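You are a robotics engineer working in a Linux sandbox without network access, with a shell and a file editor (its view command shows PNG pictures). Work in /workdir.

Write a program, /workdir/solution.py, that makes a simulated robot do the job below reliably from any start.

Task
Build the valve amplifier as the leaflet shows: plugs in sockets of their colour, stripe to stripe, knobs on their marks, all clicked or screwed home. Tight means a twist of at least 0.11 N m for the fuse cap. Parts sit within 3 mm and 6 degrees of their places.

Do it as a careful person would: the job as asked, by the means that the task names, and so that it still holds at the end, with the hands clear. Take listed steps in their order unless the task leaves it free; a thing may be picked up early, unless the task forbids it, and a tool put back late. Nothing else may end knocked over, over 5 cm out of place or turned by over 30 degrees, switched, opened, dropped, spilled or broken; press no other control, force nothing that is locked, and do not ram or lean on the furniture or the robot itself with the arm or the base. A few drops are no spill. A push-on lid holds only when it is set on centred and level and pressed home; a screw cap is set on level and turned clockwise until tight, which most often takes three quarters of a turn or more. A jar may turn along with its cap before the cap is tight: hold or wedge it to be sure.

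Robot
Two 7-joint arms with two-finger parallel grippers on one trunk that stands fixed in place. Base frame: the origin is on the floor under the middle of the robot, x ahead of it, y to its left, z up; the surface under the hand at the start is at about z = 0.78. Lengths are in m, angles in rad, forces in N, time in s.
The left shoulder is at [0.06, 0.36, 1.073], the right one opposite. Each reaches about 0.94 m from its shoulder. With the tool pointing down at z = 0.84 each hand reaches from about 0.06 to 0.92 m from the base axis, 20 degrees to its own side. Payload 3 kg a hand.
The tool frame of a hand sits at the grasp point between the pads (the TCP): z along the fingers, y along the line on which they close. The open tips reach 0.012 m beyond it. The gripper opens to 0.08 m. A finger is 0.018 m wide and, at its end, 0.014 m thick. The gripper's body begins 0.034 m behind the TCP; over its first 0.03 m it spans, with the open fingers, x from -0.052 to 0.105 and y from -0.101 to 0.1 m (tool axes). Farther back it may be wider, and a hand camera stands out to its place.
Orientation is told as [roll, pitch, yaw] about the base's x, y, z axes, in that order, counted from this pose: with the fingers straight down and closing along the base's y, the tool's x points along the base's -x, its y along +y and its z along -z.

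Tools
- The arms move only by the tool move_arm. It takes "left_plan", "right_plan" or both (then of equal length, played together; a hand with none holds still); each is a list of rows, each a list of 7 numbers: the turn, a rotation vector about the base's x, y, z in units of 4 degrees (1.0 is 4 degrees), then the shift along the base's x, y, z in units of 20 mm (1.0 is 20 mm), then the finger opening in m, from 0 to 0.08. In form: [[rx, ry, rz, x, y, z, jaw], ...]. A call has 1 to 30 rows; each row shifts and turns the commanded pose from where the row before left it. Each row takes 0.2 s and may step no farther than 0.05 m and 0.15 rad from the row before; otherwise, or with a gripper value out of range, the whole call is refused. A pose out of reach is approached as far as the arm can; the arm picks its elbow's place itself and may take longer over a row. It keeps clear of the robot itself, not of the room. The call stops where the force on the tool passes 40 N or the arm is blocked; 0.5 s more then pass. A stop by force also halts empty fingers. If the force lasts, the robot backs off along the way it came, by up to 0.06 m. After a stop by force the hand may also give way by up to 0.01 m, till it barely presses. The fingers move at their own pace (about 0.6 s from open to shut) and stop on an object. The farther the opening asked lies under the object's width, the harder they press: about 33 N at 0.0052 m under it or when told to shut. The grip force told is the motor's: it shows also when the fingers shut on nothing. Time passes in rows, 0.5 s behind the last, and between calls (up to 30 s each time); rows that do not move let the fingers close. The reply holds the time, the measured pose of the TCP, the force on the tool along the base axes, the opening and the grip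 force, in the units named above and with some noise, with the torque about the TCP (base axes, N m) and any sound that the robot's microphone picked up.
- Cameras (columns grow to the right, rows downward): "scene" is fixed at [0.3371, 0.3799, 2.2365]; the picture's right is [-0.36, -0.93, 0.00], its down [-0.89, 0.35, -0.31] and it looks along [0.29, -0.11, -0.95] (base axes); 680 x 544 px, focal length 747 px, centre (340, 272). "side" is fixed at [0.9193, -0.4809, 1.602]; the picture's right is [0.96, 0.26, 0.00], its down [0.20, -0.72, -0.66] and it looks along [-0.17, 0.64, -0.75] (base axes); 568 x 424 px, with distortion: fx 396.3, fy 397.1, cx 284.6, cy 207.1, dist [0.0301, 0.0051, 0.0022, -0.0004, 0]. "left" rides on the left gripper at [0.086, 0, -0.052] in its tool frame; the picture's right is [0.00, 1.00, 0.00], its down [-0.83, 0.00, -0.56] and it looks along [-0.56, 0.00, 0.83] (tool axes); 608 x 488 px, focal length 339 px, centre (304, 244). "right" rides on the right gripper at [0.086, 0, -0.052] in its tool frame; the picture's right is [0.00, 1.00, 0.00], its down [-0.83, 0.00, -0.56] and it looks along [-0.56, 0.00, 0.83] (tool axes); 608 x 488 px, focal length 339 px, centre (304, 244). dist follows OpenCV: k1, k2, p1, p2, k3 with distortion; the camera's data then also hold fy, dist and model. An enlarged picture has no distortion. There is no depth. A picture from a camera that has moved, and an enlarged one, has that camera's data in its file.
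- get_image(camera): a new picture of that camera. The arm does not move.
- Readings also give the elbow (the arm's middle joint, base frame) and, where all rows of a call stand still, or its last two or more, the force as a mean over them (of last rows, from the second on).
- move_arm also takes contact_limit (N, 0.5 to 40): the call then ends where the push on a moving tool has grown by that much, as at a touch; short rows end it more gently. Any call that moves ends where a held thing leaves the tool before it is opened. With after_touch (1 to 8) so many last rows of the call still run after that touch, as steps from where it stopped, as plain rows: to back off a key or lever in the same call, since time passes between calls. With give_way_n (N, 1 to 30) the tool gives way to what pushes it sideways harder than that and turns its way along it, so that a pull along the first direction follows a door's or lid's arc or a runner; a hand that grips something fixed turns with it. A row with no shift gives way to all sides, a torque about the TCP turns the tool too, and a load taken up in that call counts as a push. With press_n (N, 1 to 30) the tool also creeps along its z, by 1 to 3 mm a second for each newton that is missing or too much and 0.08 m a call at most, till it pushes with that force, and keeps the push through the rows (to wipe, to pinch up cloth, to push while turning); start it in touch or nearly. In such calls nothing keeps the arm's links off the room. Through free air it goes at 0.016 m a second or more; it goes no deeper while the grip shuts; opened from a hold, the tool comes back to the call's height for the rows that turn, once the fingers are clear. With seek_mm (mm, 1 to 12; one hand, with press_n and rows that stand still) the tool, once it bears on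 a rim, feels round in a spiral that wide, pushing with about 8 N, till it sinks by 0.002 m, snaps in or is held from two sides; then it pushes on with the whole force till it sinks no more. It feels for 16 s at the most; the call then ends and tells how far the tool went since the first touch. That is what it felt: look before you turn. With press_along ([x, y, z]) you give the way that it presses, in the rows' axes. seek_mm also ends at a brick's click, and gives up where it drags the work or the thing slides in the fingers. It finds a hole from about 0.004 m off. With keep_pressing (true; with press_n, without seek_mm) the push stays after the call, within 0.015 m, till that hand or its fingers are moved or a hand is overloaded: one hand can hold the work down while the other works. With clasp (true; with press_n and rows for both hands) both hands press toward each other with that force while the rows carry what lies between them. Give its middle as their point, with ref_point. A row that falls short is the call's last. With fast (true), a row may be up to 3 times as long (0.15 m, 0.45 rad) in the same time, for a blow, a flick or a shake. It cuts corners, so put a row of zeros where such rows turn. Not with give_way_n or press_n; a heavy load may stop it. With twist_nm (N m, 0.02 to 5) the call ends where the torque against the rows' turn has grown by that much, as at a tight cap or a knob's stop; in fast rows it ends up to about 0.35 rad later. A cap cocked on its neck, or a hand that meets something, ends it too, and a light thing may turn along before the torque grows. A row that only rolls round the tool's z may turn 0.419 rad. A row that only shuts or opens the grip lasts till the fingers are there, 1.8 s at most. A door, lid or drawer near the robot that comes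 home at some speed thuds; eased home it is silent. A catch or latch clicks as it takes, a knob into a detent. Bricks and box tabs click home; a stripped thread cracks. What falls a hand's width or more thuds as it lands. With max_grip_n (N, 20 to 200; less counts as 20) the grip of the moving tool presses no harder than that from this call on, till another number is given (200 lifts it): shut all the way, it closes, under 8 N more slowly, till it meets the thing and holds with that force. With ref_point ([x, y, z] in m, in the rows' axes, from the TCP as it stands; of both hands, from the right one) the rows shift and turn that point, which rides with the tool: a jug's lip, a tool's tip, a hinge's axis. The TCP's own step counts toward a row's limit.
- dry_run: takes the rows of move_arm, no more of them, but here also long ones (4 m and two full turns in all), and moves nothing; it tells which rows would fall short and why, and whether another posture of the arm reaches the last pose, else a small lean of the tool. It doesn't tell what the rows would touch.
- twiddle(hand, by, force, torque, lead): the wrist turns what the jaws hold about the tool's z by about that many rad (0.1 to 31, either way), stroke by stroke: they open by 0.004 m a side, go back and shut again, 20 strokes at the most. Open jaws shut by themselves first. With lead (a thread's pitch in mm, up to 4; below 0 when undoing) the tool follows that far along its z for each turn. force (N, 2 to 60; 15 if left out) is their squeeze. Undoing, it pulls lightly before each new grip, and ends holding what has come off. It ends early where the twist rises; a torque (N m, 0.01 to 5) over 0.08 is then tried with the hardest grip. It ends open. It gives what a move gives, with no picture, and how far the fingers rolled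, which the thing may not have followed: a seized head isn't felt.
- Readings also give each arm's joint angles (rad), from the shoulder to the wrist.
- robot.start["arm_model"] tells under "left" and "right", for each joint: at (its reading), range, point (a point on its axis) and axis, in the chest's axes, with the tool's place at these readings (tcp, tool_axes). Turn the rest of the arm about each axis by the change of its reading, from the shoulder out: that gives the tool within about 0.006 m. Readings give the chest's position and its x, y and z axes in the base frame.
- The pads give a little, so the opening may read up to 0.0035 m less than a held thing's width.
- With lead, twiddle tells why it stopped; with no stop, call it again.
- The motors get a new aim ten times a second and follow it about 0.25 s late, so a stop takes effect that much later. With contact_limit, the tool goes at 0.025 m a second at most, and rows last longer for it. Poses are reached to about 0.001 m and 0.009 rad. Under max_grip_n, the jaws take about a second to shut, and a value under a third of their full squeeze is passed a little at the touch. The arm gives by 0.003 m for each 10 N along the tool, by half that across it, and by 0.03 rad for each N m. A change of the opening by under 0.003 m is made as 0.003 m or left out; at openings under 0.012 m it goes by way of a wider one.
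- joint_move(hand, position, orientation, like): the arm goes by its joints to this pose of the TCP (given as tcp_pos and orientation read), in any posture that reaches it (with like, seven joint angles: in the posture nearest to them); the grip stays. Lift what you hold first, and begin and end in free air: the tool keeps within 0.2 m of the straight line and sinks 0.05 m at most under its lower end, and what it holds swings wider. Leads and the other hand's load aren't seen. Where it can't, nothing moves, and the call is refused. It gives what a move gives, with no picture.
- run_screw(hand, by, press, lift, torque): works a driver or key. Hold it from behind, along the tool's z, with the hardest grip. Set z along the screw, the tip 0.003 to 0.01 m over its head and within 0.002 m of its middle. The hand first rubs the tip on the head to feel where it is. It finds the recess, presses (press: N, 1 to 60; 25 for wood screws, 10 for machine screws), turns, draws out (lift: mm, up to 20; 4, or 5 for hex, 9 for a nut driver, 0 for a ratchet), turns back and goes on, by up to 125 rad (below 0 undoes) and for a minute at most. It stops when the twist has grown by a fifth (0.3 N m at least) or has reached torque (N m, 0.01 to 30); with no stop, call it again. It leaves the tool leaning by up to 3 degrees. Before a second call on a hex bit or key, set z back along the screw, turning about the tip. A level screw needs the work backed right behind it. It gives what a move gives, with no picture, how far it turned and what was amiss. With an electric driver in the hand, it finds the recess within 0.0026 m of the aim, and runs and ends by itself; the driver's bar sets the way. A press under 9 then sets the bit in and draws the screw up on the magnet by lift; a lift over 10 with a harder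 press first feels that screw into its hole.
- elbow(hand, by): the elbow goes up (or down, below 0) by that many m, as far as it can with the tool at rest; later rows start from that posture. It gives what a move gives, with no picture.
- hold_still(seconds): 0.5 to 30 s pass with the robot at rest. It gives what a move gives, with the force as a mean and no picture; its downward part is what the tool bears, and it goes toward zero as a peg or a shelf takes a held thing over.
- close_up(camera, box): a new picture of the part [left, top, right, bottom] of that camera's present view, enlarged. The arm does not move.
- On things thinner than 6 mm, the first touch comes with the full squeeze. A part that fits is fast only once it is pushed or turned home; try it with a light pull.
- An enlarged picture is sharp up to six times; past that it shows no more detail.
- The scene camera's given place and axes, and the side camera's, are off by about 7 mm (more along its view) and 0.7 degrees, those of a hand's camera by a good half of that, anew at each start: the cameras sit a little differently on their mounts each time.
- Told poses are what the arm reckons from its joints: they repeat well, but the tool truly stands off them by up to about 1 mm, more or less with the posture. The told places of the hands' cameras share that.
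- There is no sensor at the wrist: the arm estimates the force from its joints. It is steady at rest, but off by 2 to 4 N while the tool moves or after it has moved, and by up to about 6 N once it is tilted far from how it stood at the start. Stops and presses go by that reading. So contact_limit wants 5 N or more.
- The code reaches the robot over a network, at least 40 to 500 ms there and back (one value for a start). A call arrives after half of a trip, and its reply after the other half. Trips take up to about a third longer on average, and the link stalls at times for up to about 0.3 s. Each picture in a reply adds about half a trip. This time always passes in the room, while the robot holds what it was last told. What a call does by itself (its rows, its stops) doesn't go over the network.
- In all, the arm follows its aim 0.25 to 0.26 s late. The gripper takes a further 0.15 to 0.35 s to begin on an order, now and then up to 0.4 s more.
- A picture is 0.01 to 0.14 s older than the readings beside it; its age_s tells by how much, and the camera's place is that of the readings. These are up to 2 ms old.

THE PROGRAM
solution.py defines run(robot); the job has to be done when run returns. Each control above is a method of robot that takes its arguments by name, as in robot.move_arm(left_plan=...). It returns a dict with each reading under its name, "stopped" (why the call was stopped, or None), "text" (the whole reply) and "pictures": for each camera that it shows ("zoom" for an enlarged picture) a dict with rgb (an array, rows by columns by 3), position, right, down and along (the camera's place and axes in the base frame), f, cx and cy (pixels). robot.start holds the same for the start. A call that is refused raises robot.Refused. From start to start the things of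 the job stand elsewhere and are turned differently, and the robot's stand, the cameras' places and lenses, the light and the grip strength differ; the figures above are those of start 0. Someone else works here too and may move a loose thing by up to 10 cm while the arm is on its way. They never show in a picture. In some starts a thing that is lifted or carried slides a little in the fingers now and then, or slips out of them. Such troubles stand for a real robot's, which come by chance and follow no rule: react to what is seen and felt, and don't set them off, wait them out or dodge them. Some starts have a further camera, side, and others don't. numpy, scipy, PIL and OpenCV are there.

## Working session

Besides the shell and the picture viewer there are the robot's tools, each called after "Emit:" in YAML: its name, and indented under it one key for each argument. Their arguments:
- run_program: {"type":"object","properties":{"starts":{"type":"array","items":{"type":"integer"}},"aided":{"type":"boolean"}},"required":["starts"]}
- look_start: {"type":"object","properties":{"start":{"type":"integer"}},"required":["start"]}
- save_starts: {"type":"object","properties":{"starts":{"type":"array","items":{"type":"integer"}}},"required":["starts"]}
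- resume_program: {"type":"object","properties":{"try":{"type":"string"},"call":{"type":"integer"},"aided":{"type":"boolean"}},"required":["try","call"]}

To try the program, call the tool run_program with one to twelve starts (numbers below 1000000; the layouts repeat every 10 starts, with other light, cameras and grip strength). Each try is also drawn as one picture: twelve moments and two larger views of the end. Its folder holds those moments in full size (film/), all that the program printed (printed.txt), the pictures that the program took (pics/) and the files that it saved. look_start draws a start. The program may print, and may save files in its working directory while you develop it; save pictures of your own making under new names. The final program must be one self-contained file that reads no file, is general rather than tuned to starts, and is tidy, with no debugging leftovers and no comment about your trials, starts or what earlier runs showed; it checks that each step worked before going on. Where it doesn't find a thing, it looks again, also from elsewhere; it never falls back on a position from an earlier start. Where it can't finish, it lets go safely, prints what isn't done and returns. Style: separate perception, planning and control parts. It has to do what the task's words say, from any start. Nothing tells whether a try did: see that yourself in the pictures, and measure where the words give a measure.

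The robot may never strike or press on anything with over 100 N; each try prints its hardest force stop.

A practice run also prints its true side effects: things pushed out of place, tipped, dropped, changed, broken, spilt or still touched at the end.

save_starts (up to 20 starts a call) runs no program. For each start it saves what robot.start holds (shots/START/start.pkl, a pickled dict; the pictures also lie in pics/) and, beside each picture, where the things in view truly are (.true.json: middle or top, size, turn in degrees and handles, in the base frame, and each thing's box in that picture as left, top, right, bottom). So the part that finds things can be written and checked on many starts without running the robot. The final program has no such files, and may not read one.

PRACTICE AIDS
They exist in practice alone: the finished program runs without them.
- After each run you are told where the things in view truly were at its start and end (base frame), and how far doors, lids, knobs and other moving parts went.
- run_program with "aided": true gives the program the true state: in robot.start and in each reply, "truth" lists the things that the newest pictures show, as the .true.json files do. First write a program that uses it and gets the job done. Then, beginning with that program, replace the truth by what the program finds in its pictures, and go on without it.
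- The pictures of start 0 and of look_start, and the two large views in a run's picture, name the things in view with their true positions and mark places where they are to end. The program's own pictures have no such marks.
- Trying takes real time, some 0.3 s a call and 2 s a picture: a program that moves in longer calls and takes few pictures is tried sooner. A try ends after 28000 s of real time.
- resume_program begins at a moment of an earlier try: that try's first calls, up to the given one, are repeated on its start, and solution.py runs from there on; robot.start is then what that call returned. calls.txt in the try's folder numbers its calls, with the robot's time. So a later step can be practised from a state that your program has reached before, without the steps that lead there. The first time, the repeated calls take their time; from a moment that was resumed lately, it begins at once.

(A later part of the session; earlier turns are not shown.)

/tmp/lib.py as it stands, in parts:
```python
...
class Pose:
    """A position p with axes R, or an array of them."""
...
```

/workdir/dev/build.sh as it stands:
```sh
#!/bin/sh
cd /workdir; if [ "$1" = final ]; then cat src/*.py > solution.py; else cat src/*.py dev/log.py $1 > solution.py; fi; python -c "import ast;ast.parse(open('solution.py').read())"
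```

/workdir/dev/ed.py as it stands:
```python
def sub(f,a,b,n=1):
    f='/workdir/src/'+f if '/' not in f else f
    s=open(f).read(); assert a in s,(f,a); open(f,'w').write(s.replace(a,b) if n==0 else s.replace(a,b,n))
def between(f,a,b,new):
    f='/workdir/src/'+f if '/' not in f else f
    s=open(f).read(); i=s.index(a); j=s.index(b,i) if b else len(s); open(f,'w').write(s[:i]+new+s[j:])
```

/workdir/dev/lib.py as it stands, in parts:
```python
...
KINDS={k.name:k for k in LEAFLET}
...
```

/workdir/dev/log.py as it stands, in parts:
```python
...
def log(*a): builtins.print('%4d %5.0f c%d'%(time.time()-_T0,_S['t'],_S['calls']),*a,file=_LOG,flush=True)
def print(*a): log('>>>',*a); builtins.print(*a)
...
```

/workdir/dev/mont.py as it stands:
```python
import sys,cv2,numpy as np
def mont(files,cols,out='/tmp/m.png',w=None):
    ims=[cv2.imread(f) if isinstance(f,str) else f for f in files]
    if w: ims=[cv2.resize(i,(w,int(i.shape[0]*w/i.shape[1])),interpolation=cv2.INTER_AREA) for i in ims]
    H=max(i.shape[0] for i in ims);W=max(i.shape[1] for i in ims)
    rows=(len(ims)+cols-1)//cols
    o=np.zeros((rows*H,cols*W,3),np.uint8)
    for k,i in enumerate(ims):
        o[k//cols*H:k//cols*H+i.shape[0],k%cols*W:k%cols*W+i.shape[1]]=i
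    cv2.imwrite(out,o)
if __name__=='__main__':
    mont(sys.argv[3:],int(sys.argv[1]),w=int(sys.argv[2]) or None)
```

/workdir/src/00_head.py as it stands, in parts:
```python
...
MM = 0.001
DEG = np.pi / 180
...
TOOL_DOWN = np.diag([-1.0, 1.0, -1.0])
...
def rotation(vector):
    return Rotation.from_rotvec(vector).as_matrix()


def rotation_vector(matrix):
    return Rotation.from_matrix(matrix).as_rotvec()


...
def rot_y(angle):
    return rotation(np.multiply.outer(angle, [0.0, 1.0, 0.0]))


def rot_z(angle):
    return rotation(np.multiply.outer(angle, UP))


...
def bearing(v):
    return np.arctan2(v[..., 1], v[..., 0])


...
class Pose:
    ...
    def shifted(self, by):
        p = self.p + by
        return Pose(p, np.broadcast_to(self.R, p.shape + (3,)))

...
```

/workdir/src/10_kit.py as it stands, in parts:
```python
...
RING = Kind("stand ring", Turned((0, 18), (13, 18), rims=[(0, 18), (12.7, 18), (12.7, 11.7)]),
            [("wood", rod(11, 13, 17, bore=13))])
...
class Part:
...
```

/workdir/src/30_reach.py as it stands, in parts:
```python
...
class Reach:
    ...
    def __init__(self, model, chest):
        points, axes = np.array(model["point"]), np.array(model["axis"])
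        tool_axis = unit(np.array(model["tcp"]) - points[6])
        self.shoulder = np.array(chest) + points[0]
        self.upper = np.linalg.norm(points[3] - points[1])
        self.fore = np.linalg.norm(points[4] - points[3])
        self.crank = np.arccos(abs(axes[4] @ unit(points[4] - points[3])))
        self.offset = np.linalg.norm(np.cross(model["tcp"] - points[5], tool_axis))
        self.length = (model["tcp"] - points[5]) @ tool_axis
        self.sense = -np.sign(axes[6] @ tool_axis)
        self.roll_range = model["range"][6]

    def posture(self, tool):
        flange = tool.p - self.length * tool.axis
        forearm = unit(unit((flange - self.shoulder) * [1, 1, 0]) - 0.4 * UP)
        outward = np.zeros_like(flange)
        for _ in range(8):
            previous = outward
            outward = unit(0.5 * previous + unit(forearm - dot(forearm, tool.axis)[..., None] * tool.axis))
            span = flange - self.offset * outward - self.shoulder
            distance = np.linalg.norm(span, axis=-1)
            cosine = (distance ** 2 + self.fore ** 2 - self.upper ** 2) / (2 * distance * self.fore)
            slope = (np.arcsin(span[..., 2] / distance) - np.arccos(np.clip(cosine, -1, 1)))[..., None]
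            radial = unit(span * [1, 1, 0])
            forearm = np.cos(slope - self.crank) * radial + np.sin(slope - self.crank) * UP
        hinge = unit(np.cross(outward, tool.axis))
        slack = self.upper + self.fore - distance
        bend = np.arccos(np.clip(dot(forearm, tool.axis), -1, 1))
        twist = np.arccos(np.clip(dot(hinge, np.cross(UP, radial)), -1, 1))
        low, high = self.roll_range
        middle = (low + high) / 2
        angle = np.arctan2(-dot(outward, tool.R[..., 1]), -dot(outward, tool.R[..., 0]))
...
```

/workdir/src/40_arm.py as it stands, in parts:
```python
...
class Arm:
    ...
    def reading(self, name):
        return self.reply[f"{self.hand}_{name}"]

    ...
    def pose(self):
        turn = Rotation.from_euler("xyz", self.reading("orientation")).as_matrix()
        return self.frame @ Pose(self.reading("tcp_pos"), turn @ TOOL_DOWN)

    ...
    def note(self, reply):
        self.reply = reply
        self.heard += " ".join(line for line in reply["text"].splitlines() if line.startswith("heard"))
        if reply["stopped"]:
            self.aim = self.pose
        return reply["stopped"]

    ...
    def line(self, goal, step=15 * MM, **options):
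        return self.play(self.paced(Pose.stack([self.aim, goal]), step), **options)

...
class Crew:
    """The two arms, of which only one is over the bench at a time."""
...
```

```bash
cd /workdir && grep -v '^ *File\|^    \|~~' runs/014_start0/log.txt | tail -14 | cut -c1-200; grep -v '^ *File\|^    \|~~' runs/014_start6/log.txt | tail -12 | cut -c1-200; python -c "
import pickle,numpy as np
s=pickle.load(open('shots/0/start.pkl','rb'))
for h in ('left','right'):
    m=s['arm_model'][h]
    for k,v in m.items(): 
        if h=='right' or k not in('at','range','point','axis'): print(h,k,v)
"; cat dev/x.py
```

```text
 159   188 c84   lower False [-0.4  0.4  0.2] [ 0.2 -0.1  0.2] [1.3 0.2 2.6] 0.076
 160   190 c85   taken 0.054 0.058 33.0
 172   200 c90    ! move_arm stopped in row 6 (right hand): the force on the tool changed by as much as was asked; the commanded pose now lies on the row's line, as far along as t
 172   200 c90   lower True [ 0.2  0.1 -0.1] [ 0.2 -0.1  0.1] [1.5 1.4 2.7] 0.054
 175   204 c93 >>> Setback: the right arm did not arrive (out of reach).
 178   210 c95 Traceback (most recent call last):
<run_path>.Setback: the right arm did not arrive (out of reach)

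During handling of the above exception, another exception occurred:

Traceback (most recent call last):
<run_path>.Setback: the right arm did not arrive (out of reach)

 178   210 c95 end
 623   790 c363    ! move_arm stopped in row 6 (left hand): the force on the tool changed by as much as was asked; the commanded pose now lies on the row's line, as far along as th
 623   790 c363   lower True [-0.  -0.2 -0.3] [-0.2 -0.3  0. ] [-1.3  0.3  2.6] 0.0306
 625   794 c366 >>> Setback: the left arm did not arrive (out of reach).
 632   806 c370 Traceback (most recent call last):
<run_path>.Setback: the left arm did not arrive (out of reach)

During handling of the above exception, another exception occurred:

Traceback (most recent call last):
<run_path>.Setback: the right arm did not arrive (out of reach)

 632   806 c370 end
left slides [False, False, False, False, False, False, False]
left tcp [0.4923, 0.4327, 0.039]
left tool_axes [[-1.0, -0.0007, 0.0011], [-0.0007, 1.0, -0.0009], [-0.0011, -0.0009, -1.0]]
right at [0.27035, 0.26686, 0.10105, 1.66836, -0.02862, 1.20759, 0.37839]
right range [[-2.86234, 2.86234], [-1.72788, 1.72788], [-2.86234, 2.86234], [0.10472, 3.03687], [-2.86234, 2.86234], [-0.57596, 3.12414], [-3.64774, 2.07694]]
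right point [[0.06, -0.36, 0.0], [0.06, -0.36, 0.0], [0.1403, -0.3377, 0.3048], [0.2144, -0.3086, 0.2832], [0.5761, -0.1675, 0.2239], [0.5761, -0.1675, 0.2239], [0.6579, -0.135, 0.1169]]
right axis [[0.0, 0.0, 1.0], [-0.2671, 0.9637, 0.0], [0.2541, 0.0704, 0.9646], [-0.3595, 0.9328, 0.0266], [0.8689, 0.345, -0.3551], [-0.369, 0.9294, -0.0001], [0.0003, 0.0, -1.0]]
right slides [False, False, False, False, False, False, False]
right tcp [0.658, -0.135, 0.0169]
right tool_axes [[-1.0, 0.0004, -0.0003], [0.0004, 1.0, 0.0], [0.0003, 0.0, -1.0]]
class X(B):
    def extra(b): return [l for l in b.st['text'].split('\n') if not l.startswith(('left','right','chest','time','stops so'))]
    def show(b,t,h): 
        s=b.st; print(t,s[h+'_tcp_pos'],s[h+'_ft_force'],s[h+'_moment'],s[h+'_width'],s[h+'_grasp_force'],*b.extra())
    def truth(b,n):
        r=b.r.get_image(camera='scene'); print([(t['centre'],t['yaw'],t['tilt']) for t in r['truth'] if t['name'].startswith(n)])
    def grip(b,h,j,**kw):
        b.jaw[h]=j; b.rows(h,[[0,0,0,0,0,0,j]],**kw)
    def pick(b,h,p,R,open_=0.06):
        b.go(h,[p[0],p[1],1.0],R,jaw=open_); b.go(h,np.array(p)+[0,0,.03],R); b.go(h,p,R,step=0.01); b.grip(h,0); b.show('grip',h); b.go(h,[p[0],p[1],1.0],R)
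    def place(b,h,p,R,above,open_=0.06,release=True,fmax=30):
        b.go(h,[p[0],p[1],1.0],R); b.go(h,np.array(p)+[0,0,above+.01],R);b.go(h,np.array(p)+[0,0,above],R,step=0.005)
        o=[]
        for i in range(int(above/0.003)+9):
            b.rows(h,[[0,0,0,0,0,-.15,0]]); s=b.st
            o+=['%.1f:%.0f'%((s[h+'_tcp_pos'][2]-p[2])*1000,s[h+'_ft_force'][2]),*b.extra()]
            if s[h+'_ft_force'][2]>fmax: break
        print(*o, (np.array(s[h+'_tcp_pos'])-p)*1000)
        if not release: return
        b.go(h,None,R)
        b.grip(h,open_); b.go(h,[p[0],p[1],1.0],R)
```

```bash
cd /workdir && sed -n 84,95p runs/014_start0/calls.txt; cat > solution.py <<'E'
def run(robot):
    print(robot.start['text'])
    r=robot.move_arm(right_plan=[[0,0,0,0,0,0,0]]*3)
    print(r['text'])
E
```

```text
84 188.0 s move_arm
85 189.8 s move_arm
86 193.2 s move_arm
87 194.1 s move_arm
88 197.3 s move_arm
89 198.6 s move_arm
90 200.4 s move_arm
91 201.3 s move_arm
92 202.5 s move_arm
93 204.4 s move_arm
94 208.7 s move_arm
95 209.5 s move_arm
```

Emit:
resume_program:
  try: "014_start0"
  call: 86

```text
start 0: the program ran to its end; ended at 195 s after 1 calls; force stops 0; side effects: vamp cover1 is still touched; picture: runs/015_start0/film.png
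truly, at the start (base frame, m): transformer cover middle [0.924, -0.095, 0.814], turned 167.0 degrees; transformer cover middle [0.764, -0.13, 0.814], turned -18.0 degrees; transformer cover middle [0.893, 0.197, 0.814], turned -174.0 degrees; valve shield middle [0.768, -0.056, 0.816], turned 98.0 degrees; valve shield middle [0.579, 0.119, 0.816], turned -125.0 degrees; power valve middle [0.562, 0.277, 0.803], turned 46.0 degrees; power valve middle [0.561, 0.332, 0.803], turned -156.0 degrees; power valve middle [0.65, 0.591, 0.803], turned -21.0 degrees; power valve middle [0.808, 0.582, 0.803], turned 170.0 degrees; rectifier valve middle [0.788, 0.465, 0.809], turned 169.0 degrees; driver valve middle [0.716, 0.567, 0.803], turned 174.0 degrees; driver valve middle [0.555, 0.591, 0.803], turned 108.0 degrees; capacitor can middle [0.655, 0.402, 0.804], turned -139.0 degrees; capacitor can middle [0.537, 0.44, 0.803], turned 73.0 degrees; control knob middle [0.658, -0.016, 0.797], turned 75.0 degrees; control knob middle [0.657, -0.112, 0.797], turned -130.0 degrees
truly, at the end (base frame, m): transformer cover middle [0.924, -0.095, 0.814], turned 167.0 degrees; transformer cover middle [0.794, 0.004, 0.935], turned -66.0 degrees; transformer cover middle [0.893, 0.197, 0.814], turned -174.0 degrees; valve shield middle [0.768, -0.056, 0.816], turned 98.0 degrees; valve shield middle [0.579, 0.119, 0.816], turned -125.0 degrees; power valve middle [0.562, 0.277, 0.803], turned 46.0 degrees; power valve middle [0.561, 0.332, 0.803], turned -156.0 degrees; power valve middle [0.65, 0.591, 0.803], turned -21.0 degrees; power valve middle [0.808, 0.582, 0.803], turned 170.0 degrees; rectifier valve middle [0.788, 0.465, 0.809], turned 169.0 degrees; driver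 valve middle [0.716, 0.567, 0.803], turned 174.0 degrees; driver valve middle [0.555, 0.591, 0.803], turned 108.0 degrees; capacitor can middle [0.655, 0.402, 0.804], turned -139.0 degrees; capacitor can middle [0.537, 0.44, 0.803], turned 73.0 degrees; control knob middle [0.658, -0.016, 0.797], turned 75.0 degrees; control knob middle [0.657, -0.112, 0.797], turned -130.0 degrees
time_s: 193.2
left_tcp_pos: [0.3606, 0.4502, 1.0733]
left_orientation: [-0.002, -0.002, 0.0]
left_ft_force: [-0.2, 1.2, -0.5]
left_moment: [-0.1, 0.08, 0.04]
left_width: 0.08
left_grasp_force: 0.1
left_joint angles: [-0.185, -0.768, -0.098, 2.747, -0.072, 1.161, -0.227]
left_elbow: [-0.0989, 0.3378, 1.357]
right_tcp_pos: [0.793, 0.0041, 0.9491]
right_orientation: [-0.063, -0.445, 0.449]
right_ft_force: [1.8, -0.6, -0.7]
right_moment: [0.04, 0.24, -0.08]
right_width: 0.054
right_grasp_force: 32.8
right_joint angles: [2.857, -1.511, -1.562, 1.264, -1.808, 1.25, 0.59]
right_elbow: [0.3856, -0.369, 1.0921]
right hand out of reach, approached as far as the arm can: row 13 (row 13: joint 1 at its end (1 is at the shoulder); short by 0.009 m and 0.052 rad)
right joints allow a turn about the tool's z of: [1.396, -4.189]
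chest position: [-0.0, -0.0002, 1.0729]
chest axes: [[1.0, -0.0001, 0.0], [0.0001, 1.0, 0.0001], [0.0, -0.0001, 1.0]]
time_s: 194.5
left_tcp_pos: [0.3605, 0.4503, 1.0733]
left_orientation: [-0.002, -0.002, 0.0]
left_ft_force: [-0.2, 1.2, -0.5]
left_mean force: [-0.22, 1.21, -0.46]
left_moment: [-0.1, 0.08, 0.03]
left_width: 0.08
left_grasp_force: 0.1
left_joint angles: [-0.185, -0.77, -0.098, 2.747, -0.072, 1.161, -0.227]
left_elbow: [-0.0989, 0.3378, 1.357]
right_tcp_pos: [0.7928, 0.0045, 0.9491]
right_orientation: [-0.061, -0.445, 0.45]
right_ft_force: [1.8, -0.6, -0.7]
right_mean force: [1.76, -0.56, -0.7]
right_moment: [0.04, 0.23, -0.08]
right_width: 0.054
right_grasp_force: 32.7
right_joint angles: [2.857, -1.511, -1.562, 1.265, -1.806, 1.25, 0.588]
right_elbow: [0.3856, -0.369, 1.0921]
right joints allow a turn about the tool's z of: [1.396, -4.189]
chest position: [-0.0, -0.0001, 1.0729]
chest axes: [[1.0, 0.0, 0.0], [0.0, 1.0, 0.0], [0.0, 0.0, 1.0]]
```

```bash
cd /workdir/dev && python - <<'E'
from ed import *
L='/workdir/dev/log.py'
between(L,"class Spy:","def wrapf",'''_TR=open('trace.pkl','wb')
class Spy:
    def __init__(s,r): s.r=r; s.start=r.start; s.Refused=r.Refused; pickle.dump(('start',{},{k:v for k,v in r.start.items() if k!='pictures'}),_TR)
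    def __getattr__(s,n):
        def f(**k):
            try: o=getattr(s.r,n)(**k)
            except s.Refused as e: log('   REFUSED',n,str(e)[:200]); raise
            _S['calls']+=1; _S['t']=o.get('time_s',_S['t'])
            pickle.dump((n,k,dict({a:b for a,b in o.items() if a not in('pictures','truth')},real=time.time()-_T0)),_TR); _TR.flush()
            if n in('get_image','close_up'): _S['truth']=o.get('truth')
            h=[l[:200] for l in o['text'].splitlines() if not l.startswith(('left_','right_','chest','time_s','stops so','stopped')) and 'joints allow' not in l] if n not in('get_image','close_up') else []
            st=o['stopped'] or ''
            if 'changed by as much' in st: st=''
            if h or st: log('   !',n,*h,st[:150])
            return o
        return f
''')
E
cd .. && dev/build.sh
```

```text
(no output)
```

Emit:
run_program:
  starts: [0]
  aided: true

```text
start 0: the program ran to its end; ended at 223 s after 95 calls; force stops 0; side effects: none; picture: runs/016_start0/film.png
truly, at the start (base frame, m): transformer cover middle [0.924, -0.095, 0.814], turned 167.0 degrees; transformer cover middle [0.764, -0.13, 0.814], turned -18.0 degrees; transformer cover middle [0.893, 0.197, 0.814], turned -174.0 degrees; valve shield middle [0.768, -0.056, 0.816], turned 98.0 degrees; valve shield middle [0.579, 0.119, 0.816], turned -125.0 degrees; power valve middle [0.562, 0.277, 0.803], turned 46.0 degrees; power valve middle [0.561, 0.332, 0.803], turned -156.0 degrees; power valve middle [0.65, 0.591, 0.803], turned -21.0 degrees; power valve middle [0.808, 0.582, 0.803], turned 170.0 degrees; rectifier valve middle [0.788, 0.465, 0.809], turned 169.0 degrees; driver valve middle [0.716, 0.567, 0.803],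 turned 174.0 degrees; driver valve middle [0.555, 0.591, 0.803], turned 108.0 degrees; capacitor can middle [0.655, 0.402, 0.804], turned -139.0 degrees; capacitor can middle [0.537, 0.44, 0.803], turned 73.0 degrees; control knob middle [0.658, -0.016, 0.797], turned 75.0 degrees; control knob middle [0.657, -0.112, 0.797], turned -130.0 degrees
truly, at the end (base frame, m): transformer cover middle [0.924, -0.095, 0.814], turned 167.0 degrees; transformer cover middle [0.764, -0.13, 0.814], turned -18.0 degrees; transformer cover middle [0.893, 0.197, 0.814], turned -174.0 degrees; valve shield middle [0.768, -0.056, 0.816], turned 98.0 degrees; valve shield middle [0.579, 0.119, 0.816], turned -125.0 degrees; power valve middle [0.562, 0.277, 0.803], turned 46.0 degrees; power valve middle [0.561, 0.332, 0.803], turned -156.0 degrees; power valve middle [0.65, 0.591, 0.803], turned -21.0 degrees; power valve middle [0.808, 0.582, 0.803], turned 170.0 degrees; rectifier valve middle [0.788, 0.465, 0.809], turned 169.0 degrees; driver valve middle [0.716, 0.567, 0.803], turned 174.0 degrees; driver valve middle [0.555, 0.591, 0.803], turned 108.0 degrees; capacitor can middle [0.655, 0.402, 0.804], turned -139.0 degrees; capacitor can middle [0.537, 0.44, 0.803], turned 73.0 degrees; control knob middle [0.658, -0.016, 0.797], turned 75.0 degrees; control knob middle [0.657, -0.112, 0.797], turned -130.0 degrees
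Setback: the right arm did not arrive (out of reach).
ure() for _ in self.visits(arm, space, survey_tour(arm.reach, space, bench.chassis, slant))]
                                     ~~~~~~~~~~~^^^^^^^^^^^^^^^^^^^^^^^^^^^^^^^^^^^^^^^^^^^^^^^^^^^^^^^^^^^^^^^^^
  File "solution.py", line 1766, in visits
    arm.travel(space, tool)
    ~~~~~~~~~~^^^^^^^^^^^^^
  File "solution.py", line 1668, in travel
    raise Setback(f"the {self.hand} arm did not arrive ({stopped or 'out of reach'})")
<run_path>.Setback: the right arm did not arrive (out of reach)
```

```bash
cd /workdir && cat >> dev/lib.py <<'E'
def stream(f):
    with open(f,'rb') as h:
        while True:
            try: yield pickle.load(h)
            except (EOFError,pickle.UnpicklingError): return
def mkpart(t): return t and Part((KINDS|{RING.name:RING})[t[0]],Pose(t[1],t[2]),*t[3:])
E
cat > dev/tr.py <<'E'
from lib import *
run,hand=sys.argv[1:3]; a,b=(int(x) for x in sys.argv[3:5]) if len(sys.argv)>3 else (0,10**6)
for i,(n,k,o) in enumerate(stream(f'/workdir/runs/{run}/trace.pkl')):
    if a<=i<=b and (hand+'_plan' in k or k.get('hand')==hand or n=='start'):
        print(i,n[:5],len(k.get(hand+'_plan',[])),np.round(o[hand+'_tcp_pos'],3),np.round(o[hand+'_orientation'],2),np.round(o[hand+'_joint angles'],2),'%.2f'%o[hand+'_elbow'][2],*[l[55:170] for l in o['text'].splitlines() if 'reach' in l])
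E
cd dev; python tr.py 016_start0 right; python tr.py 016_start0 left | head -24
```

```text
0 start 0 [ 0.658 -0.135  1.09 ] [0. 0. 0.] [ 0.27  0.27  0.1   1.67 -0.03  1.21  0.38] 1.36
1 move_ 15 [ 0.36  -0.451  1.072] [ 0.   -0.01  0.  ] [-0.07 -0.78 -0.2   2.75 -0.15  1.17 -0.16] 1.35
20 move_ 30 [0.626 0.132 1.017] [-0.17  0.4  -2.77] [ 0.81  0.48 -0.11  1.68  0.15  0.55 -2.94] 1.31
21 move_ 5 [0.658 0.204 1.01 ] [-0.    0.49 -2.36] [ 0.8   0.71 -0.06  1.35  0.09  0.6  -3.22] 1.26
23 move_ 8 [0.68  0.068 1.031] [-0.    0.24 -2.62] [ 0.74  0.56 -0.16  1.46  0.09  0.89 -3.11] 1.30
25 move_ 13 [0.697 0.12  1.015] [-0.    0.48  2.62] [ 1.01  0.86 -0.47  1.07 -0.12  1.1  -1.85] 1.22
27 move_ 15 [0.733 0.013 1.021] [ 0.   -0.49  1.58] [ 0.6   0.67 -0.25  1.31  0.7   1.07 -1.47] 1.27
29 move_ 11 [0.669 0.034 0.997] [-0.   -0.25  0.78] [ 1.02  0.56 -0.54  1.63  0.45  0.82 -0.48] 1.30
31 move_ 9 [0.672 0.218 1.021] [ 0.   -0.49  0.79] [ 1.06  0.84 -0.47  1.17  0.5   0.73 -0.26] 1.23
33 move_ 11 [0.647 0.099 1.021] [-0.   -0.49  0.  ] [ 1.47  0.71 -0.94  1.65  0.35  0.66  0.54] 1.28
35 move_ 17 [ 0.761 -0.004  1.01 ] [ 0.    0.49 -1.31] [ 0.68  0.95 -0.64  0.95  1.01  1.44  1.39] 1.20
37 move_ 30 [0.599 0.164 1.029] [-0.12  0.4   2.09] [ 1.23  0.81 -0.58  1.14 -0.01  1.28 -1.31] 1.24
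38 move_ 4 [0.586 0.177 1.029] [-0.    0.49  2.36] [ 1.24  0.83 -0.55  1.08 -0.09  1.34 -1.5 ] 1.23
40 move_ 13 [0.759 0.119 1.023] [ 0.    0.49 -2.88] [ 0.78  0.84 -0.24  1.11 -0.    0.75 -2.75] 1.23
42 move_ 9 [0.758 0.04  1.023] [-0.    0.49  2.88] [ 0.88  0.76 -0.45  1.26 -0.08  0.84 -2.23] 1.25
44 move_ 9 [ 0.82  -0.122  1.029] [-0.    0.49  2.62] [ 0.73  0.75 -0.52  1.29 -0.04  0.86 -2.21] 1.26
46 move_ 9 [ 0.807 -0.284  1.029] [-0.    0.49  2.36] [ 0.7   0.63 -0.67  1.54 -0.03  0.79 -2.16] 1.29
48 move_ 15 [ 0.644 -0.28   1.044] [0.   0.24 1.05] [ 1.02  0.37 -0.94  1.8   0.11  1.26 -0.99] 1.35
50 move_ 9 [ 0.63  -0.114  1.044] [0.   0.25 1.31] [ 1.13  0.45 -0.79  1.66  0.12  1.31 -0.99] 1.33
52 move_ 8 [0.614 0.028 1.029] [0.   0.48 1.57] [ 1.16  0.78 -0.69  1.19  0.06  1.58 -1.02] 1.25
54 move_ 20 [ 0.36  -0.45   1.072] [ 0. -0.  0.] [ 0.56 -1.03 -0.73  2.71 -0.62  1.37  0.28] 1.29
77 move_ 18 [ 0.768 -0.126  0.897] [-0.    0.    1.05] [ 2.86 -1.09 -2.16  1.25 -0.9   1.24 -0.34] 1.18
79 move_ 23 [ 0.759 -0.133  0.897] [ 0.    0.   -2.88] [ 2.73 -1.22 -1.92  1.3  -1.13  1.34 -2.62] 1.16
81 move_ 21 [ 0.764 -0.133  0.872] [-0.   -0.52  1.26] [ 2.52 -1.23 -2.    1.58 -0.87  0.71 -0.67] 1.15
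83 move_ 5 [ 0.764 -0.133  0.854] [-0.   -0.53  1.27] [ 2.52 -1.26 -2.02  1.57 -0.88  0.69 -0.68] 1.13
84 move_ 7 [ 0.763 -0.132  0.828] [ 0.   -0.52  1.26] [ 2.55 -1.3  -2.06  1.56 -0.9   0.66 -0.68] 1.12
85 move_ 1 [ 0.763 -0.132  0.828] [-0.   -0.52  1.26] [ 2.55 -1.29 -2.06  1.56 -0.9   0.66 -0.68] 1.12
86 move_ 18 [0.794 0.003 0.948] [-0.06 -0.44  0.45] [ 2.86 -1.46 -1.63  1.26 -1.73  1.2   0.58] 1.10 an: row 13 (row 13: joint 1 at its end (1 is at the shoulder); short by 0.01 m and 0.07 rad)
87 move_ 4 [0.794 0.003 0.947] [-0.06 -0.44  0.45] [ 2.86 -1.51 -1.56  1.26 -1.8   1.25  0.59] 1.09 an: row 1 (row 1: joint 1 at its end (1 is at the shoulder); short by 0.013 m and 0.105 rad)
88 move_ 13 [ 0.763 -0.132  0.851] [ 0.   -0.52  1.26] [ 2.45 -1.5  -1.81  1.54 -1.21  0.87 -0.56] 1.08
89 move_ 3 [ 0.763 -0.132  0.842] [ 0.   -0.52  1.26] [ 2.46 -1.51 -1.82  1.53 -1.22  0.86 -0.56] 1.07
90 move_ 7 [ 0.764 -0.132  0.828] [-0.   -0.52  1.26] [ 2.48 -1.48 -1.88  1.53 -1.17  0.8  -0.58] 1.08
91 move_ 1 [ 0.764 -0.132  0.828] [-0.   -0.52  1.26] [ 2.48 -1.48 -1.88  1.53 -1.17  0.8  -0.58] 1.08
92 move_ 1 [ 0.764 -0.132  0.828] [-0.   -0.52  1.26] [ 2.48 -1.48 -1.88  1.53 -1.17  0.8  -0.58] 1.08
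93 move_ 6 [ 0.763 -0.132  0.872] [-0.   -0.52  1.26] [ 2.45 -1.42 -1.83  1.56 -1.14  0.85 -0.56] 1.10
94 move_ 22 [0.6   0.089 0.97 ] [-0.23  0.23  2.4 ] [ 2.86 -1.31 -1.58  1.69 -1.64  1.47 -1.  ] 1.15 an: row 16 (row 16: joint 1 at its end (1 is at the shoulder); short by 0.006 m and 0.017 rad)
95 move_ 11 [0.6   0.089 0.97 ] [-0.23  0.23  2.4 ] [ 2.86 -1.29 -1.59  1.69 -1.62  1.45 -1.  ] 1.16 an: row 1 (row 1: joint 1 at its end (1 is at the shoulder); short by 0.015 m and 0.035 rad)
0 start 0 [0.492 0.433 1.112] [-0.  0.  0.] [-0.18 -0.36  0.02  2.34  0.01  1.16 -0.17] 1.40
2 move_ 30 [0.719 0.112 1.025] [0.03 0.23 2.75] [ 0.15  0.41  0.23  1.7  -0.07  0.81 -3.14] 1.33
3 move_ 3 [0.728 0.1   1.021] [0.01 0.24 2.62] [ 0.15  0.45  0.25  1.66 -0.09  0.81 -3.24] 1.32
5 move_ 13 [0.756 0.301 1.037] [ 0.   -0.24 -2.62] [-0.    0.68  0.07  1.14  0.09  1.53 -2.57] 1.27
7 move_ 17 [0.68  0.356 1.022] [ 0.   -0.49 -1.05] [-0.05  0.18 -0.02  2.03  0.63  0.8  -1.54] 1.37
9 move_ 15 [0.714 0.061 1.016] [ 0.    0.49 -1.83] [ 0.59  0.69 -0.06  1.22 -0.44  1.4  -1.18] 1.26
11 move_ 15 [0.72  0.284 1.021] [ 0.    0.25 -0.52] [ 0.3   0.56 -0.21  1.37  0.01  1.44 -0.42] 1.30
13 move_ 12 [0.638 0.101 1.022] [-0.   -0.49  0.  ] [ 0.69  0.16 -0.26  2.16 -0.41  0.41  0.78] 1.37
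15 move_ 16 [0.746 0.137 1.017] [-0.    0.49  1.04] [ 0.3   0.73 -0.18  1.16  0.57  1.48  1.09] 1.25
17 move_ 11 [0.7   0.193 0.998] [ 0.   -0.25  1.31] [ 0.72  0.46 -0.47  1.7  -0.05  1.04  1.62] 1.32
19 move_ 16 [0.36  0.449 1.073] [0. 0. 0.] [ 0.44 -0.95 -0.63  2.72 -0.52  1.31  0.19] 1.31
55 move_ 16 [0.624 0.19  1.03 ] [ 0.    0.49 -1.31] [ 1.01  0.42 -0.69  1.72 -0.15  1.37 -0.94] 1.34
57 move_ 13 [0.79  0.145 1.023] [ 0.    0.48 -2.35] [ 0.74  0.67 -0.5   1.4  -0.17  0.93 -1.9 ] 1.28
59 move_ 8 [0.79  0.285 1.023] [ 0.    0.49 -2.36] [ 0.59  0.53 -0.51  1.63 -0.21  0.75 -2.05] 1.31
61 move_ 10 [0.82 0.5  1.03] [ 0.    0.49 -2.62] [ 0.14  0.56 -0.37  1.58  0.02  0.57 -2.76] 1.30
63 move_ 9 [0.807 0.662 1.03 ] [ 0.    0.48 -2.36] [-0.04  0.7  -0.43  1.38  0.09  0.67 -2.73] 1.27
65 move_ 19 [0.648 0.69  1.03 ] [ 0.    0.49 -0.52] [ 0.16  0.8  -0.86  1.26  0.14  1.52 -1.14] 1.25
67 move_ 9 [0.642 0.521 1.03 ] [ 0.    0.49 -0.79] [ 0.57  0.52 -0.88  1.67 -0.03  1.36 -1.06] 1.32
69 move_ 9 [0.634 0.356 1.03 ] [ 0.01  0.48 -1.04] [ 0.84  0.38 -0.8   1.8  -0.14  1.34 -0.96] 1.34
71 move_ 17 [0.805 0.147 0.968] [ 0.    0.48 -2.62] [ 0.66  0.71 -0.42  1.48 -0.16  0.69 -2.13] 1.26
73 move_ 22 [0.796 0.256 1.028] [ 0.   -0.49 -0.52] [ 0.51  0.49 -0.44  1.69  0.66  0.63 -0.83] 1.32
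74 move_ 1 [0.794 0.255 1.027] [ 0.   -0.49 -0.52] [ 0.51  0.48 -0.44  1.7   0.66  0.62 -0.83] 1.32
76 move_ 16 [0.359 0.45  1.072] [ 0.  0. -0.] [ 0.2  -0.85 -0.44  2.74 -0.35  1.22  0.02] 1.34
```

```bash
cd /workdir/dev && python - <<'E'
from ed import *
sub('30_reach.py','''        self.roll_range = model["range"][6]
''','''        self.roll_range = model["range"][6]
        self.model, self.chest = model, np.array(chest)

    def tool_at(self, joints):
        """The tool pose at one or more sets of joint angles."""
        tool = Pose(self.model["tcp"], np.transpose(self.model["tool_axes"]))
        for k in reversed(range(7)):
            turn = rotation(np.multiply.outer(joints[..., k] - self.model["at"][k], self.model["axis"][k]))
            tool = Pose(self.model["point"][k] - turn @ self.model["point"][k], turn) @ tool
        return tool.shifted(self.chest)

    def joints_for(self, tool):
        """The joint angles at which the arm holds this pose with its elbow straight up."""
        def misfit(free):
            reached = self.tool_at(np.insert(free, 2, 0))
            return np.concatenate([4 * (reached.p - tool.p), rotation_vector(reached.R @ tool.R.T)])

        guess = [self.model["axis"][0][2] * bearing(tool.p - self.shoulder), 0.3, 1.8, 0, 1.2, self.posture(tool).roll]
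        low, high = np.delete(self.model["range"], 2, axis=0).T
        return np.insert(least_squares(misfit, np.clip(guess, low + 0.01, high - 0.01), bounds=(low, high), xtol=1e-4).x, 2, 0)
''')
E
cat > /tmp/e8.py <<'E'

def _run(robot):
    crew=Crew(robot); a=crew.arms['right']
    def jm(p,R):
        g=Pose(p,R); q=a.reach.joints_for(g); t=time.time(); t0=a.reply['time_s']; q0=np.array(a.reading('joint angles'))
        try: a.note(robot.joint_move(hand='right',position=list(map(float,p)),orientation=Rotation.from_matrix(R@TOOL_DOWN).as_euler('xyz').tolist(),like=q.tolist()))
        except robot.Refused as e: print('refused',e); return
        print('dq %.2f sim %.1f real %.1f'%(abs(q-q0).max(),a.reply['time_s']-t0,time.time()-t),(np.array(a.reading('joint angles'))-q).round(2),((a.pose.p-g.p)/MM).round(1),(rotation_vector(a.pose.R@R.T)/DEG).round(1))
        a.aim=g
    D=TOOL_DOWN
    jm([.66,-.135,1.09],D); print(a.reply['text'][-400:])
    jm([.7,-.135,1.05],D)
    jm([.7,-.135,1.05],rot_z(3)@D)
    jm([.7,.1,1.0],rot_z(-1)@rot_y(.5)@D)
    jm([.36,-.45,1.07],D)
    jm([.8,-.1,1.0],rot_z(1.5)@rot_y(-.5)@D)
    jm([.6,-.1,1.0],rot_z(1.5)@rot_y(.9)@D)
    for i in range(2):
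        t=time.time(); t0=a.reply['time_s']; a.line(a.aim.shifted([0,-.1,0]),48*MM); print('rows',a.reply['time_s']-t0,time.time()-t,((a.pose.p-a.aim.p)/MM).round(1),a.reading('joint angles'))
    t=time.time(); t0=a.reply['time_s']; a.note(robot.elbow(hand='right',by=-.05)); print('elbow',a.reply['time_s']-t0,time.time()-t,((a.pose.p-a.aim.p)/MM).round(1),a.reading('joint angles'))
    t=time.time(); t0=a.reply['time_s']; a.note(robot.elbow(hand='right',by=.2)); print('elbow',a.reply['time_s']-t0,time.time()-t,((a.pose.p-a.aim.p)/MM).round(1),a.reading('joint angles'))
    print(a.reply['text'][-400:])
    t=time.time(); t0=a.reply['time_s']; a.note(robot.elbow(hand='right',by=-.1)); print(a.reading('joint angles'))
    jm(a.aim.p,a.aim.R)
E
cd .. && dev/build.sh /tmp/e8.py
```

```text
(no output)
```

Emit:
run_program:
  starts: [0]
  aided: true

```text
start 0: the program ran to its end; ended at 36 s after 13 calls; force stops 0; side effects: none; picture: runs/017_start0/film.png
truly, at the start (base frame, m): transformer cover middle [0.924, -0.095, 0.814], turned 167.0 degrees; transformer cover middle [0.764, -0.13, 0.814], turned -18.0 degrees; transformer cover middle [0.893, 0.197, 0.814], turned -174.0 degrees; valve shield middle [0.768, -0.056, 0.816], turned 98.0 degrees; valve shield middle [0.579, 0.119, 0.816], turned -125.0 degrees; power valve middle [0.562, 0.277, 0.803], turned 46.0 degrees; power valve middle [0.561, 0.332, 0.803], turned -156.0 degrees; power valve middle [0.65, 0.591, 0.803], turned -21.0 degrees; power valve middle [0.808, 0.582, 0.803], turned 170.0 degrees; rectifier valve middle [0.788, 0.465, 0.809], turned 169.0 degrees; driver valve middle [0.716, 0.567, 0.803], turned 174.0 degrees; driver valve middle [0.555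, 0.591, 0.803], turned 108.0 degrees; capacitor can middle [0.655, 0.402, 0.804], turned -139.0 degrees; capacitor can middle [0.537, 0.44, 0.803], turned 73.0 degrees; control knob middle [0.658, -0.016, 0.797], turned 75.0 degrees; control knob middle [0.657, -0.112, 0.797], turned -130.0 degrees
truly, at the end (base frame, m): transformer cover middle [0.924, -0.095, 0.814], turned 167.0 degrees; transformer cover middle [0.764, -0.13, 0.814], turned -18.0 degrees; transformer cover middle [0.893, 0.197, 0.814], turned -174.0 degrees; valve shield middle [0.768, -0.056, 0.816], turned 98.0 degrees; valve shield middle [0.579, 0.119, 0.816], turned -125.0 degrees; power valve middle [0.562, 0.277, 0.803], turned 46.0 degrees; power valve middle [0.561, 0.332, 0.803], turned -156.0 degrees; power valve middle [0.65, 0.591, 0.803], turned -21.0 degrees; power valve middle [0.808, 0.582, 0.803], turned 170.0 degrees; rectifier valve middle [0.788, 0.465, 0.809], turned 169.0 degrees; driver valve middle [0.716, 0.567, 0.803], turned 174.0 degrees; driver valve middle [0.555, 0.591, 0.803], turned 108.0 degrees; capacitor can middle [0.655, 0.402, 0.804], turned -139.0 degrees; capacitor can middle [0.537, 0.44, 0.803], turned 73.0 degrees; control knob middle [0.658, -0.016, 0.797], turned 75.0 degrees; control knob middle [0.657, -0.112, 0.797], turned -130.0 degrees
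dq 0.10 sim 1.0 real 0.6 [-0.02 -0.    0.02  0.   -0.    0.    0.  ] [-0.2 -0.5  0.2] [0. 0. 0.]
pos: [0.6598, -0.1355, 1.0902]
right_orientation: [0.0, 0.0, 0.0]
right_ft_force: [1.7, 0.1, 1.7]
right_moment: [-0.12, 0.37, -0.07]
right_width: 0.08
right_grasp_force: 0.0
right_joint angles: [0.342, 0.271, 0.017, 1.66, -0.005, 1.211, 0.361]
right_elbow: [0.214, -0.3041, 1.355]
chest position: [0.0001, -0.0002, 1.0729]
chest axes: [[1.0, 0.0, -0.0001], [0.0, 1.0, 0.0001], [0.0001, -0.0001, 1.0]]
dq 0.15 sim 1.1 real 0.6 [-0.01  0.    0.01 -0.   -0.    0.    0.  ] [ 0.3 -0.4  0.5] [0. 0. 0.]
dq 3.00 sim 4.9 real 2.7 [-0.05 -0.    0.06  0.   -0.03 -0.    0.02] [-0.3  0.   0. ] [-0.2 -0.1 -0.3]
dq 4.06 sim 6.3 real 3.4 [ 0.01  0.   -0.02 -0.01  0.02  0.01 -0.01] [ 0.3 -0.4  0.4] [-0.  -0.   0.2]
dq 1.99 sim 4.1 real 2.3 [ 0.01 -0.   -0.01  0.   -0.01 -0.    0.01] [-0.4  0.  -0.3] [-0.1  0.   0. ]
dq 1.56 sim 3.3 real 1.9 [ 0.01 -0.   -0.01  0.    0.01 -0.   -0.  ] [-0.4  0.3  0.3] [-0.1 -0.1  0. ]
dq 1.18 sim 2.5 real 1.6 [ 0.01  0.   -0.01 -0.   -0.    0.   -0.  ] [ 0.2 -0.2  0. ] [-0.2 -0.1  0.1]
rows 1.1999999999999993 0.7847962379455566 [-0.2  0.4  0.4] [0.572, 0.417, -0.049, 1.758, -0.691, 1.576, -0.756]
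rows 1.3000000000000007 0.7598299980163574 [-0.4 -0.4  0.5] [0.471, 0.291, -0.11, 1.958, -0.775, 1.428, -0.806]
elbow 2.1999999999999993 1.1111419200897217 [-0.2 -0.1  0.4] [1.435, 0.66, -1.22, 2.004, -0.262, 1.185, -1.161]
elbow 1.9000000000000021 1.1243951320648193 [-0.2 -0.2  0.6] [0.791, 0.318, -0.461, 1.965, -0.689, 1.37, -0.86]
 1.497]
right_ft_force: [0.8, -1.6, 0.6]
right_moment: [0.22, 0.07, -0.24]
right_width: 0.08
right_grasp_force: 0.1
right_joint angles: [0.791, 0.318, -0.461, 1.965, -0.689, 1.37, -0.86]
right_elbow: [0.205, -0.2662, 1.3501]
right hand out of reach, approached as far as the arm can: row 1
chest position: [-0.0, -0.0003, 1.0729]
chest axes: [[1.0, 0.0, 0.0], [0.0, 1.0, 0.0001], [0.0, -0.0001, 1.0]]
[-0.731, 0.922, 1.438, 1.89, -1.395, 2.077, -0.525]
dq 1.44 sim 3.2 real 1.8 [-0.01  0.    0.01 -0.   -0.    0.    0.01] [-0.1  0.2 -0.3] [-0.1 -0.1 -0.2]
```

```bash
cd /workdir && ls runs/014_start6/film && python dev/mont.py 2 760 start0/pics/000_side.png start0/pics/000_scene.png runs/014_start6/film/$(ls runs/014_start6/film | sed -n 3p) runs/014_start6/film/$(ls runs/014_start6/film | sed -n 9p)
```

```text
00_0s.png
01_31s.png
02_60s.png
03_99s.png
04_128s.png
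05_181s.png
06_229s.png
07_291s.png
08_373s.png
09_517s.png
10_651s.png
11_806s.png
```

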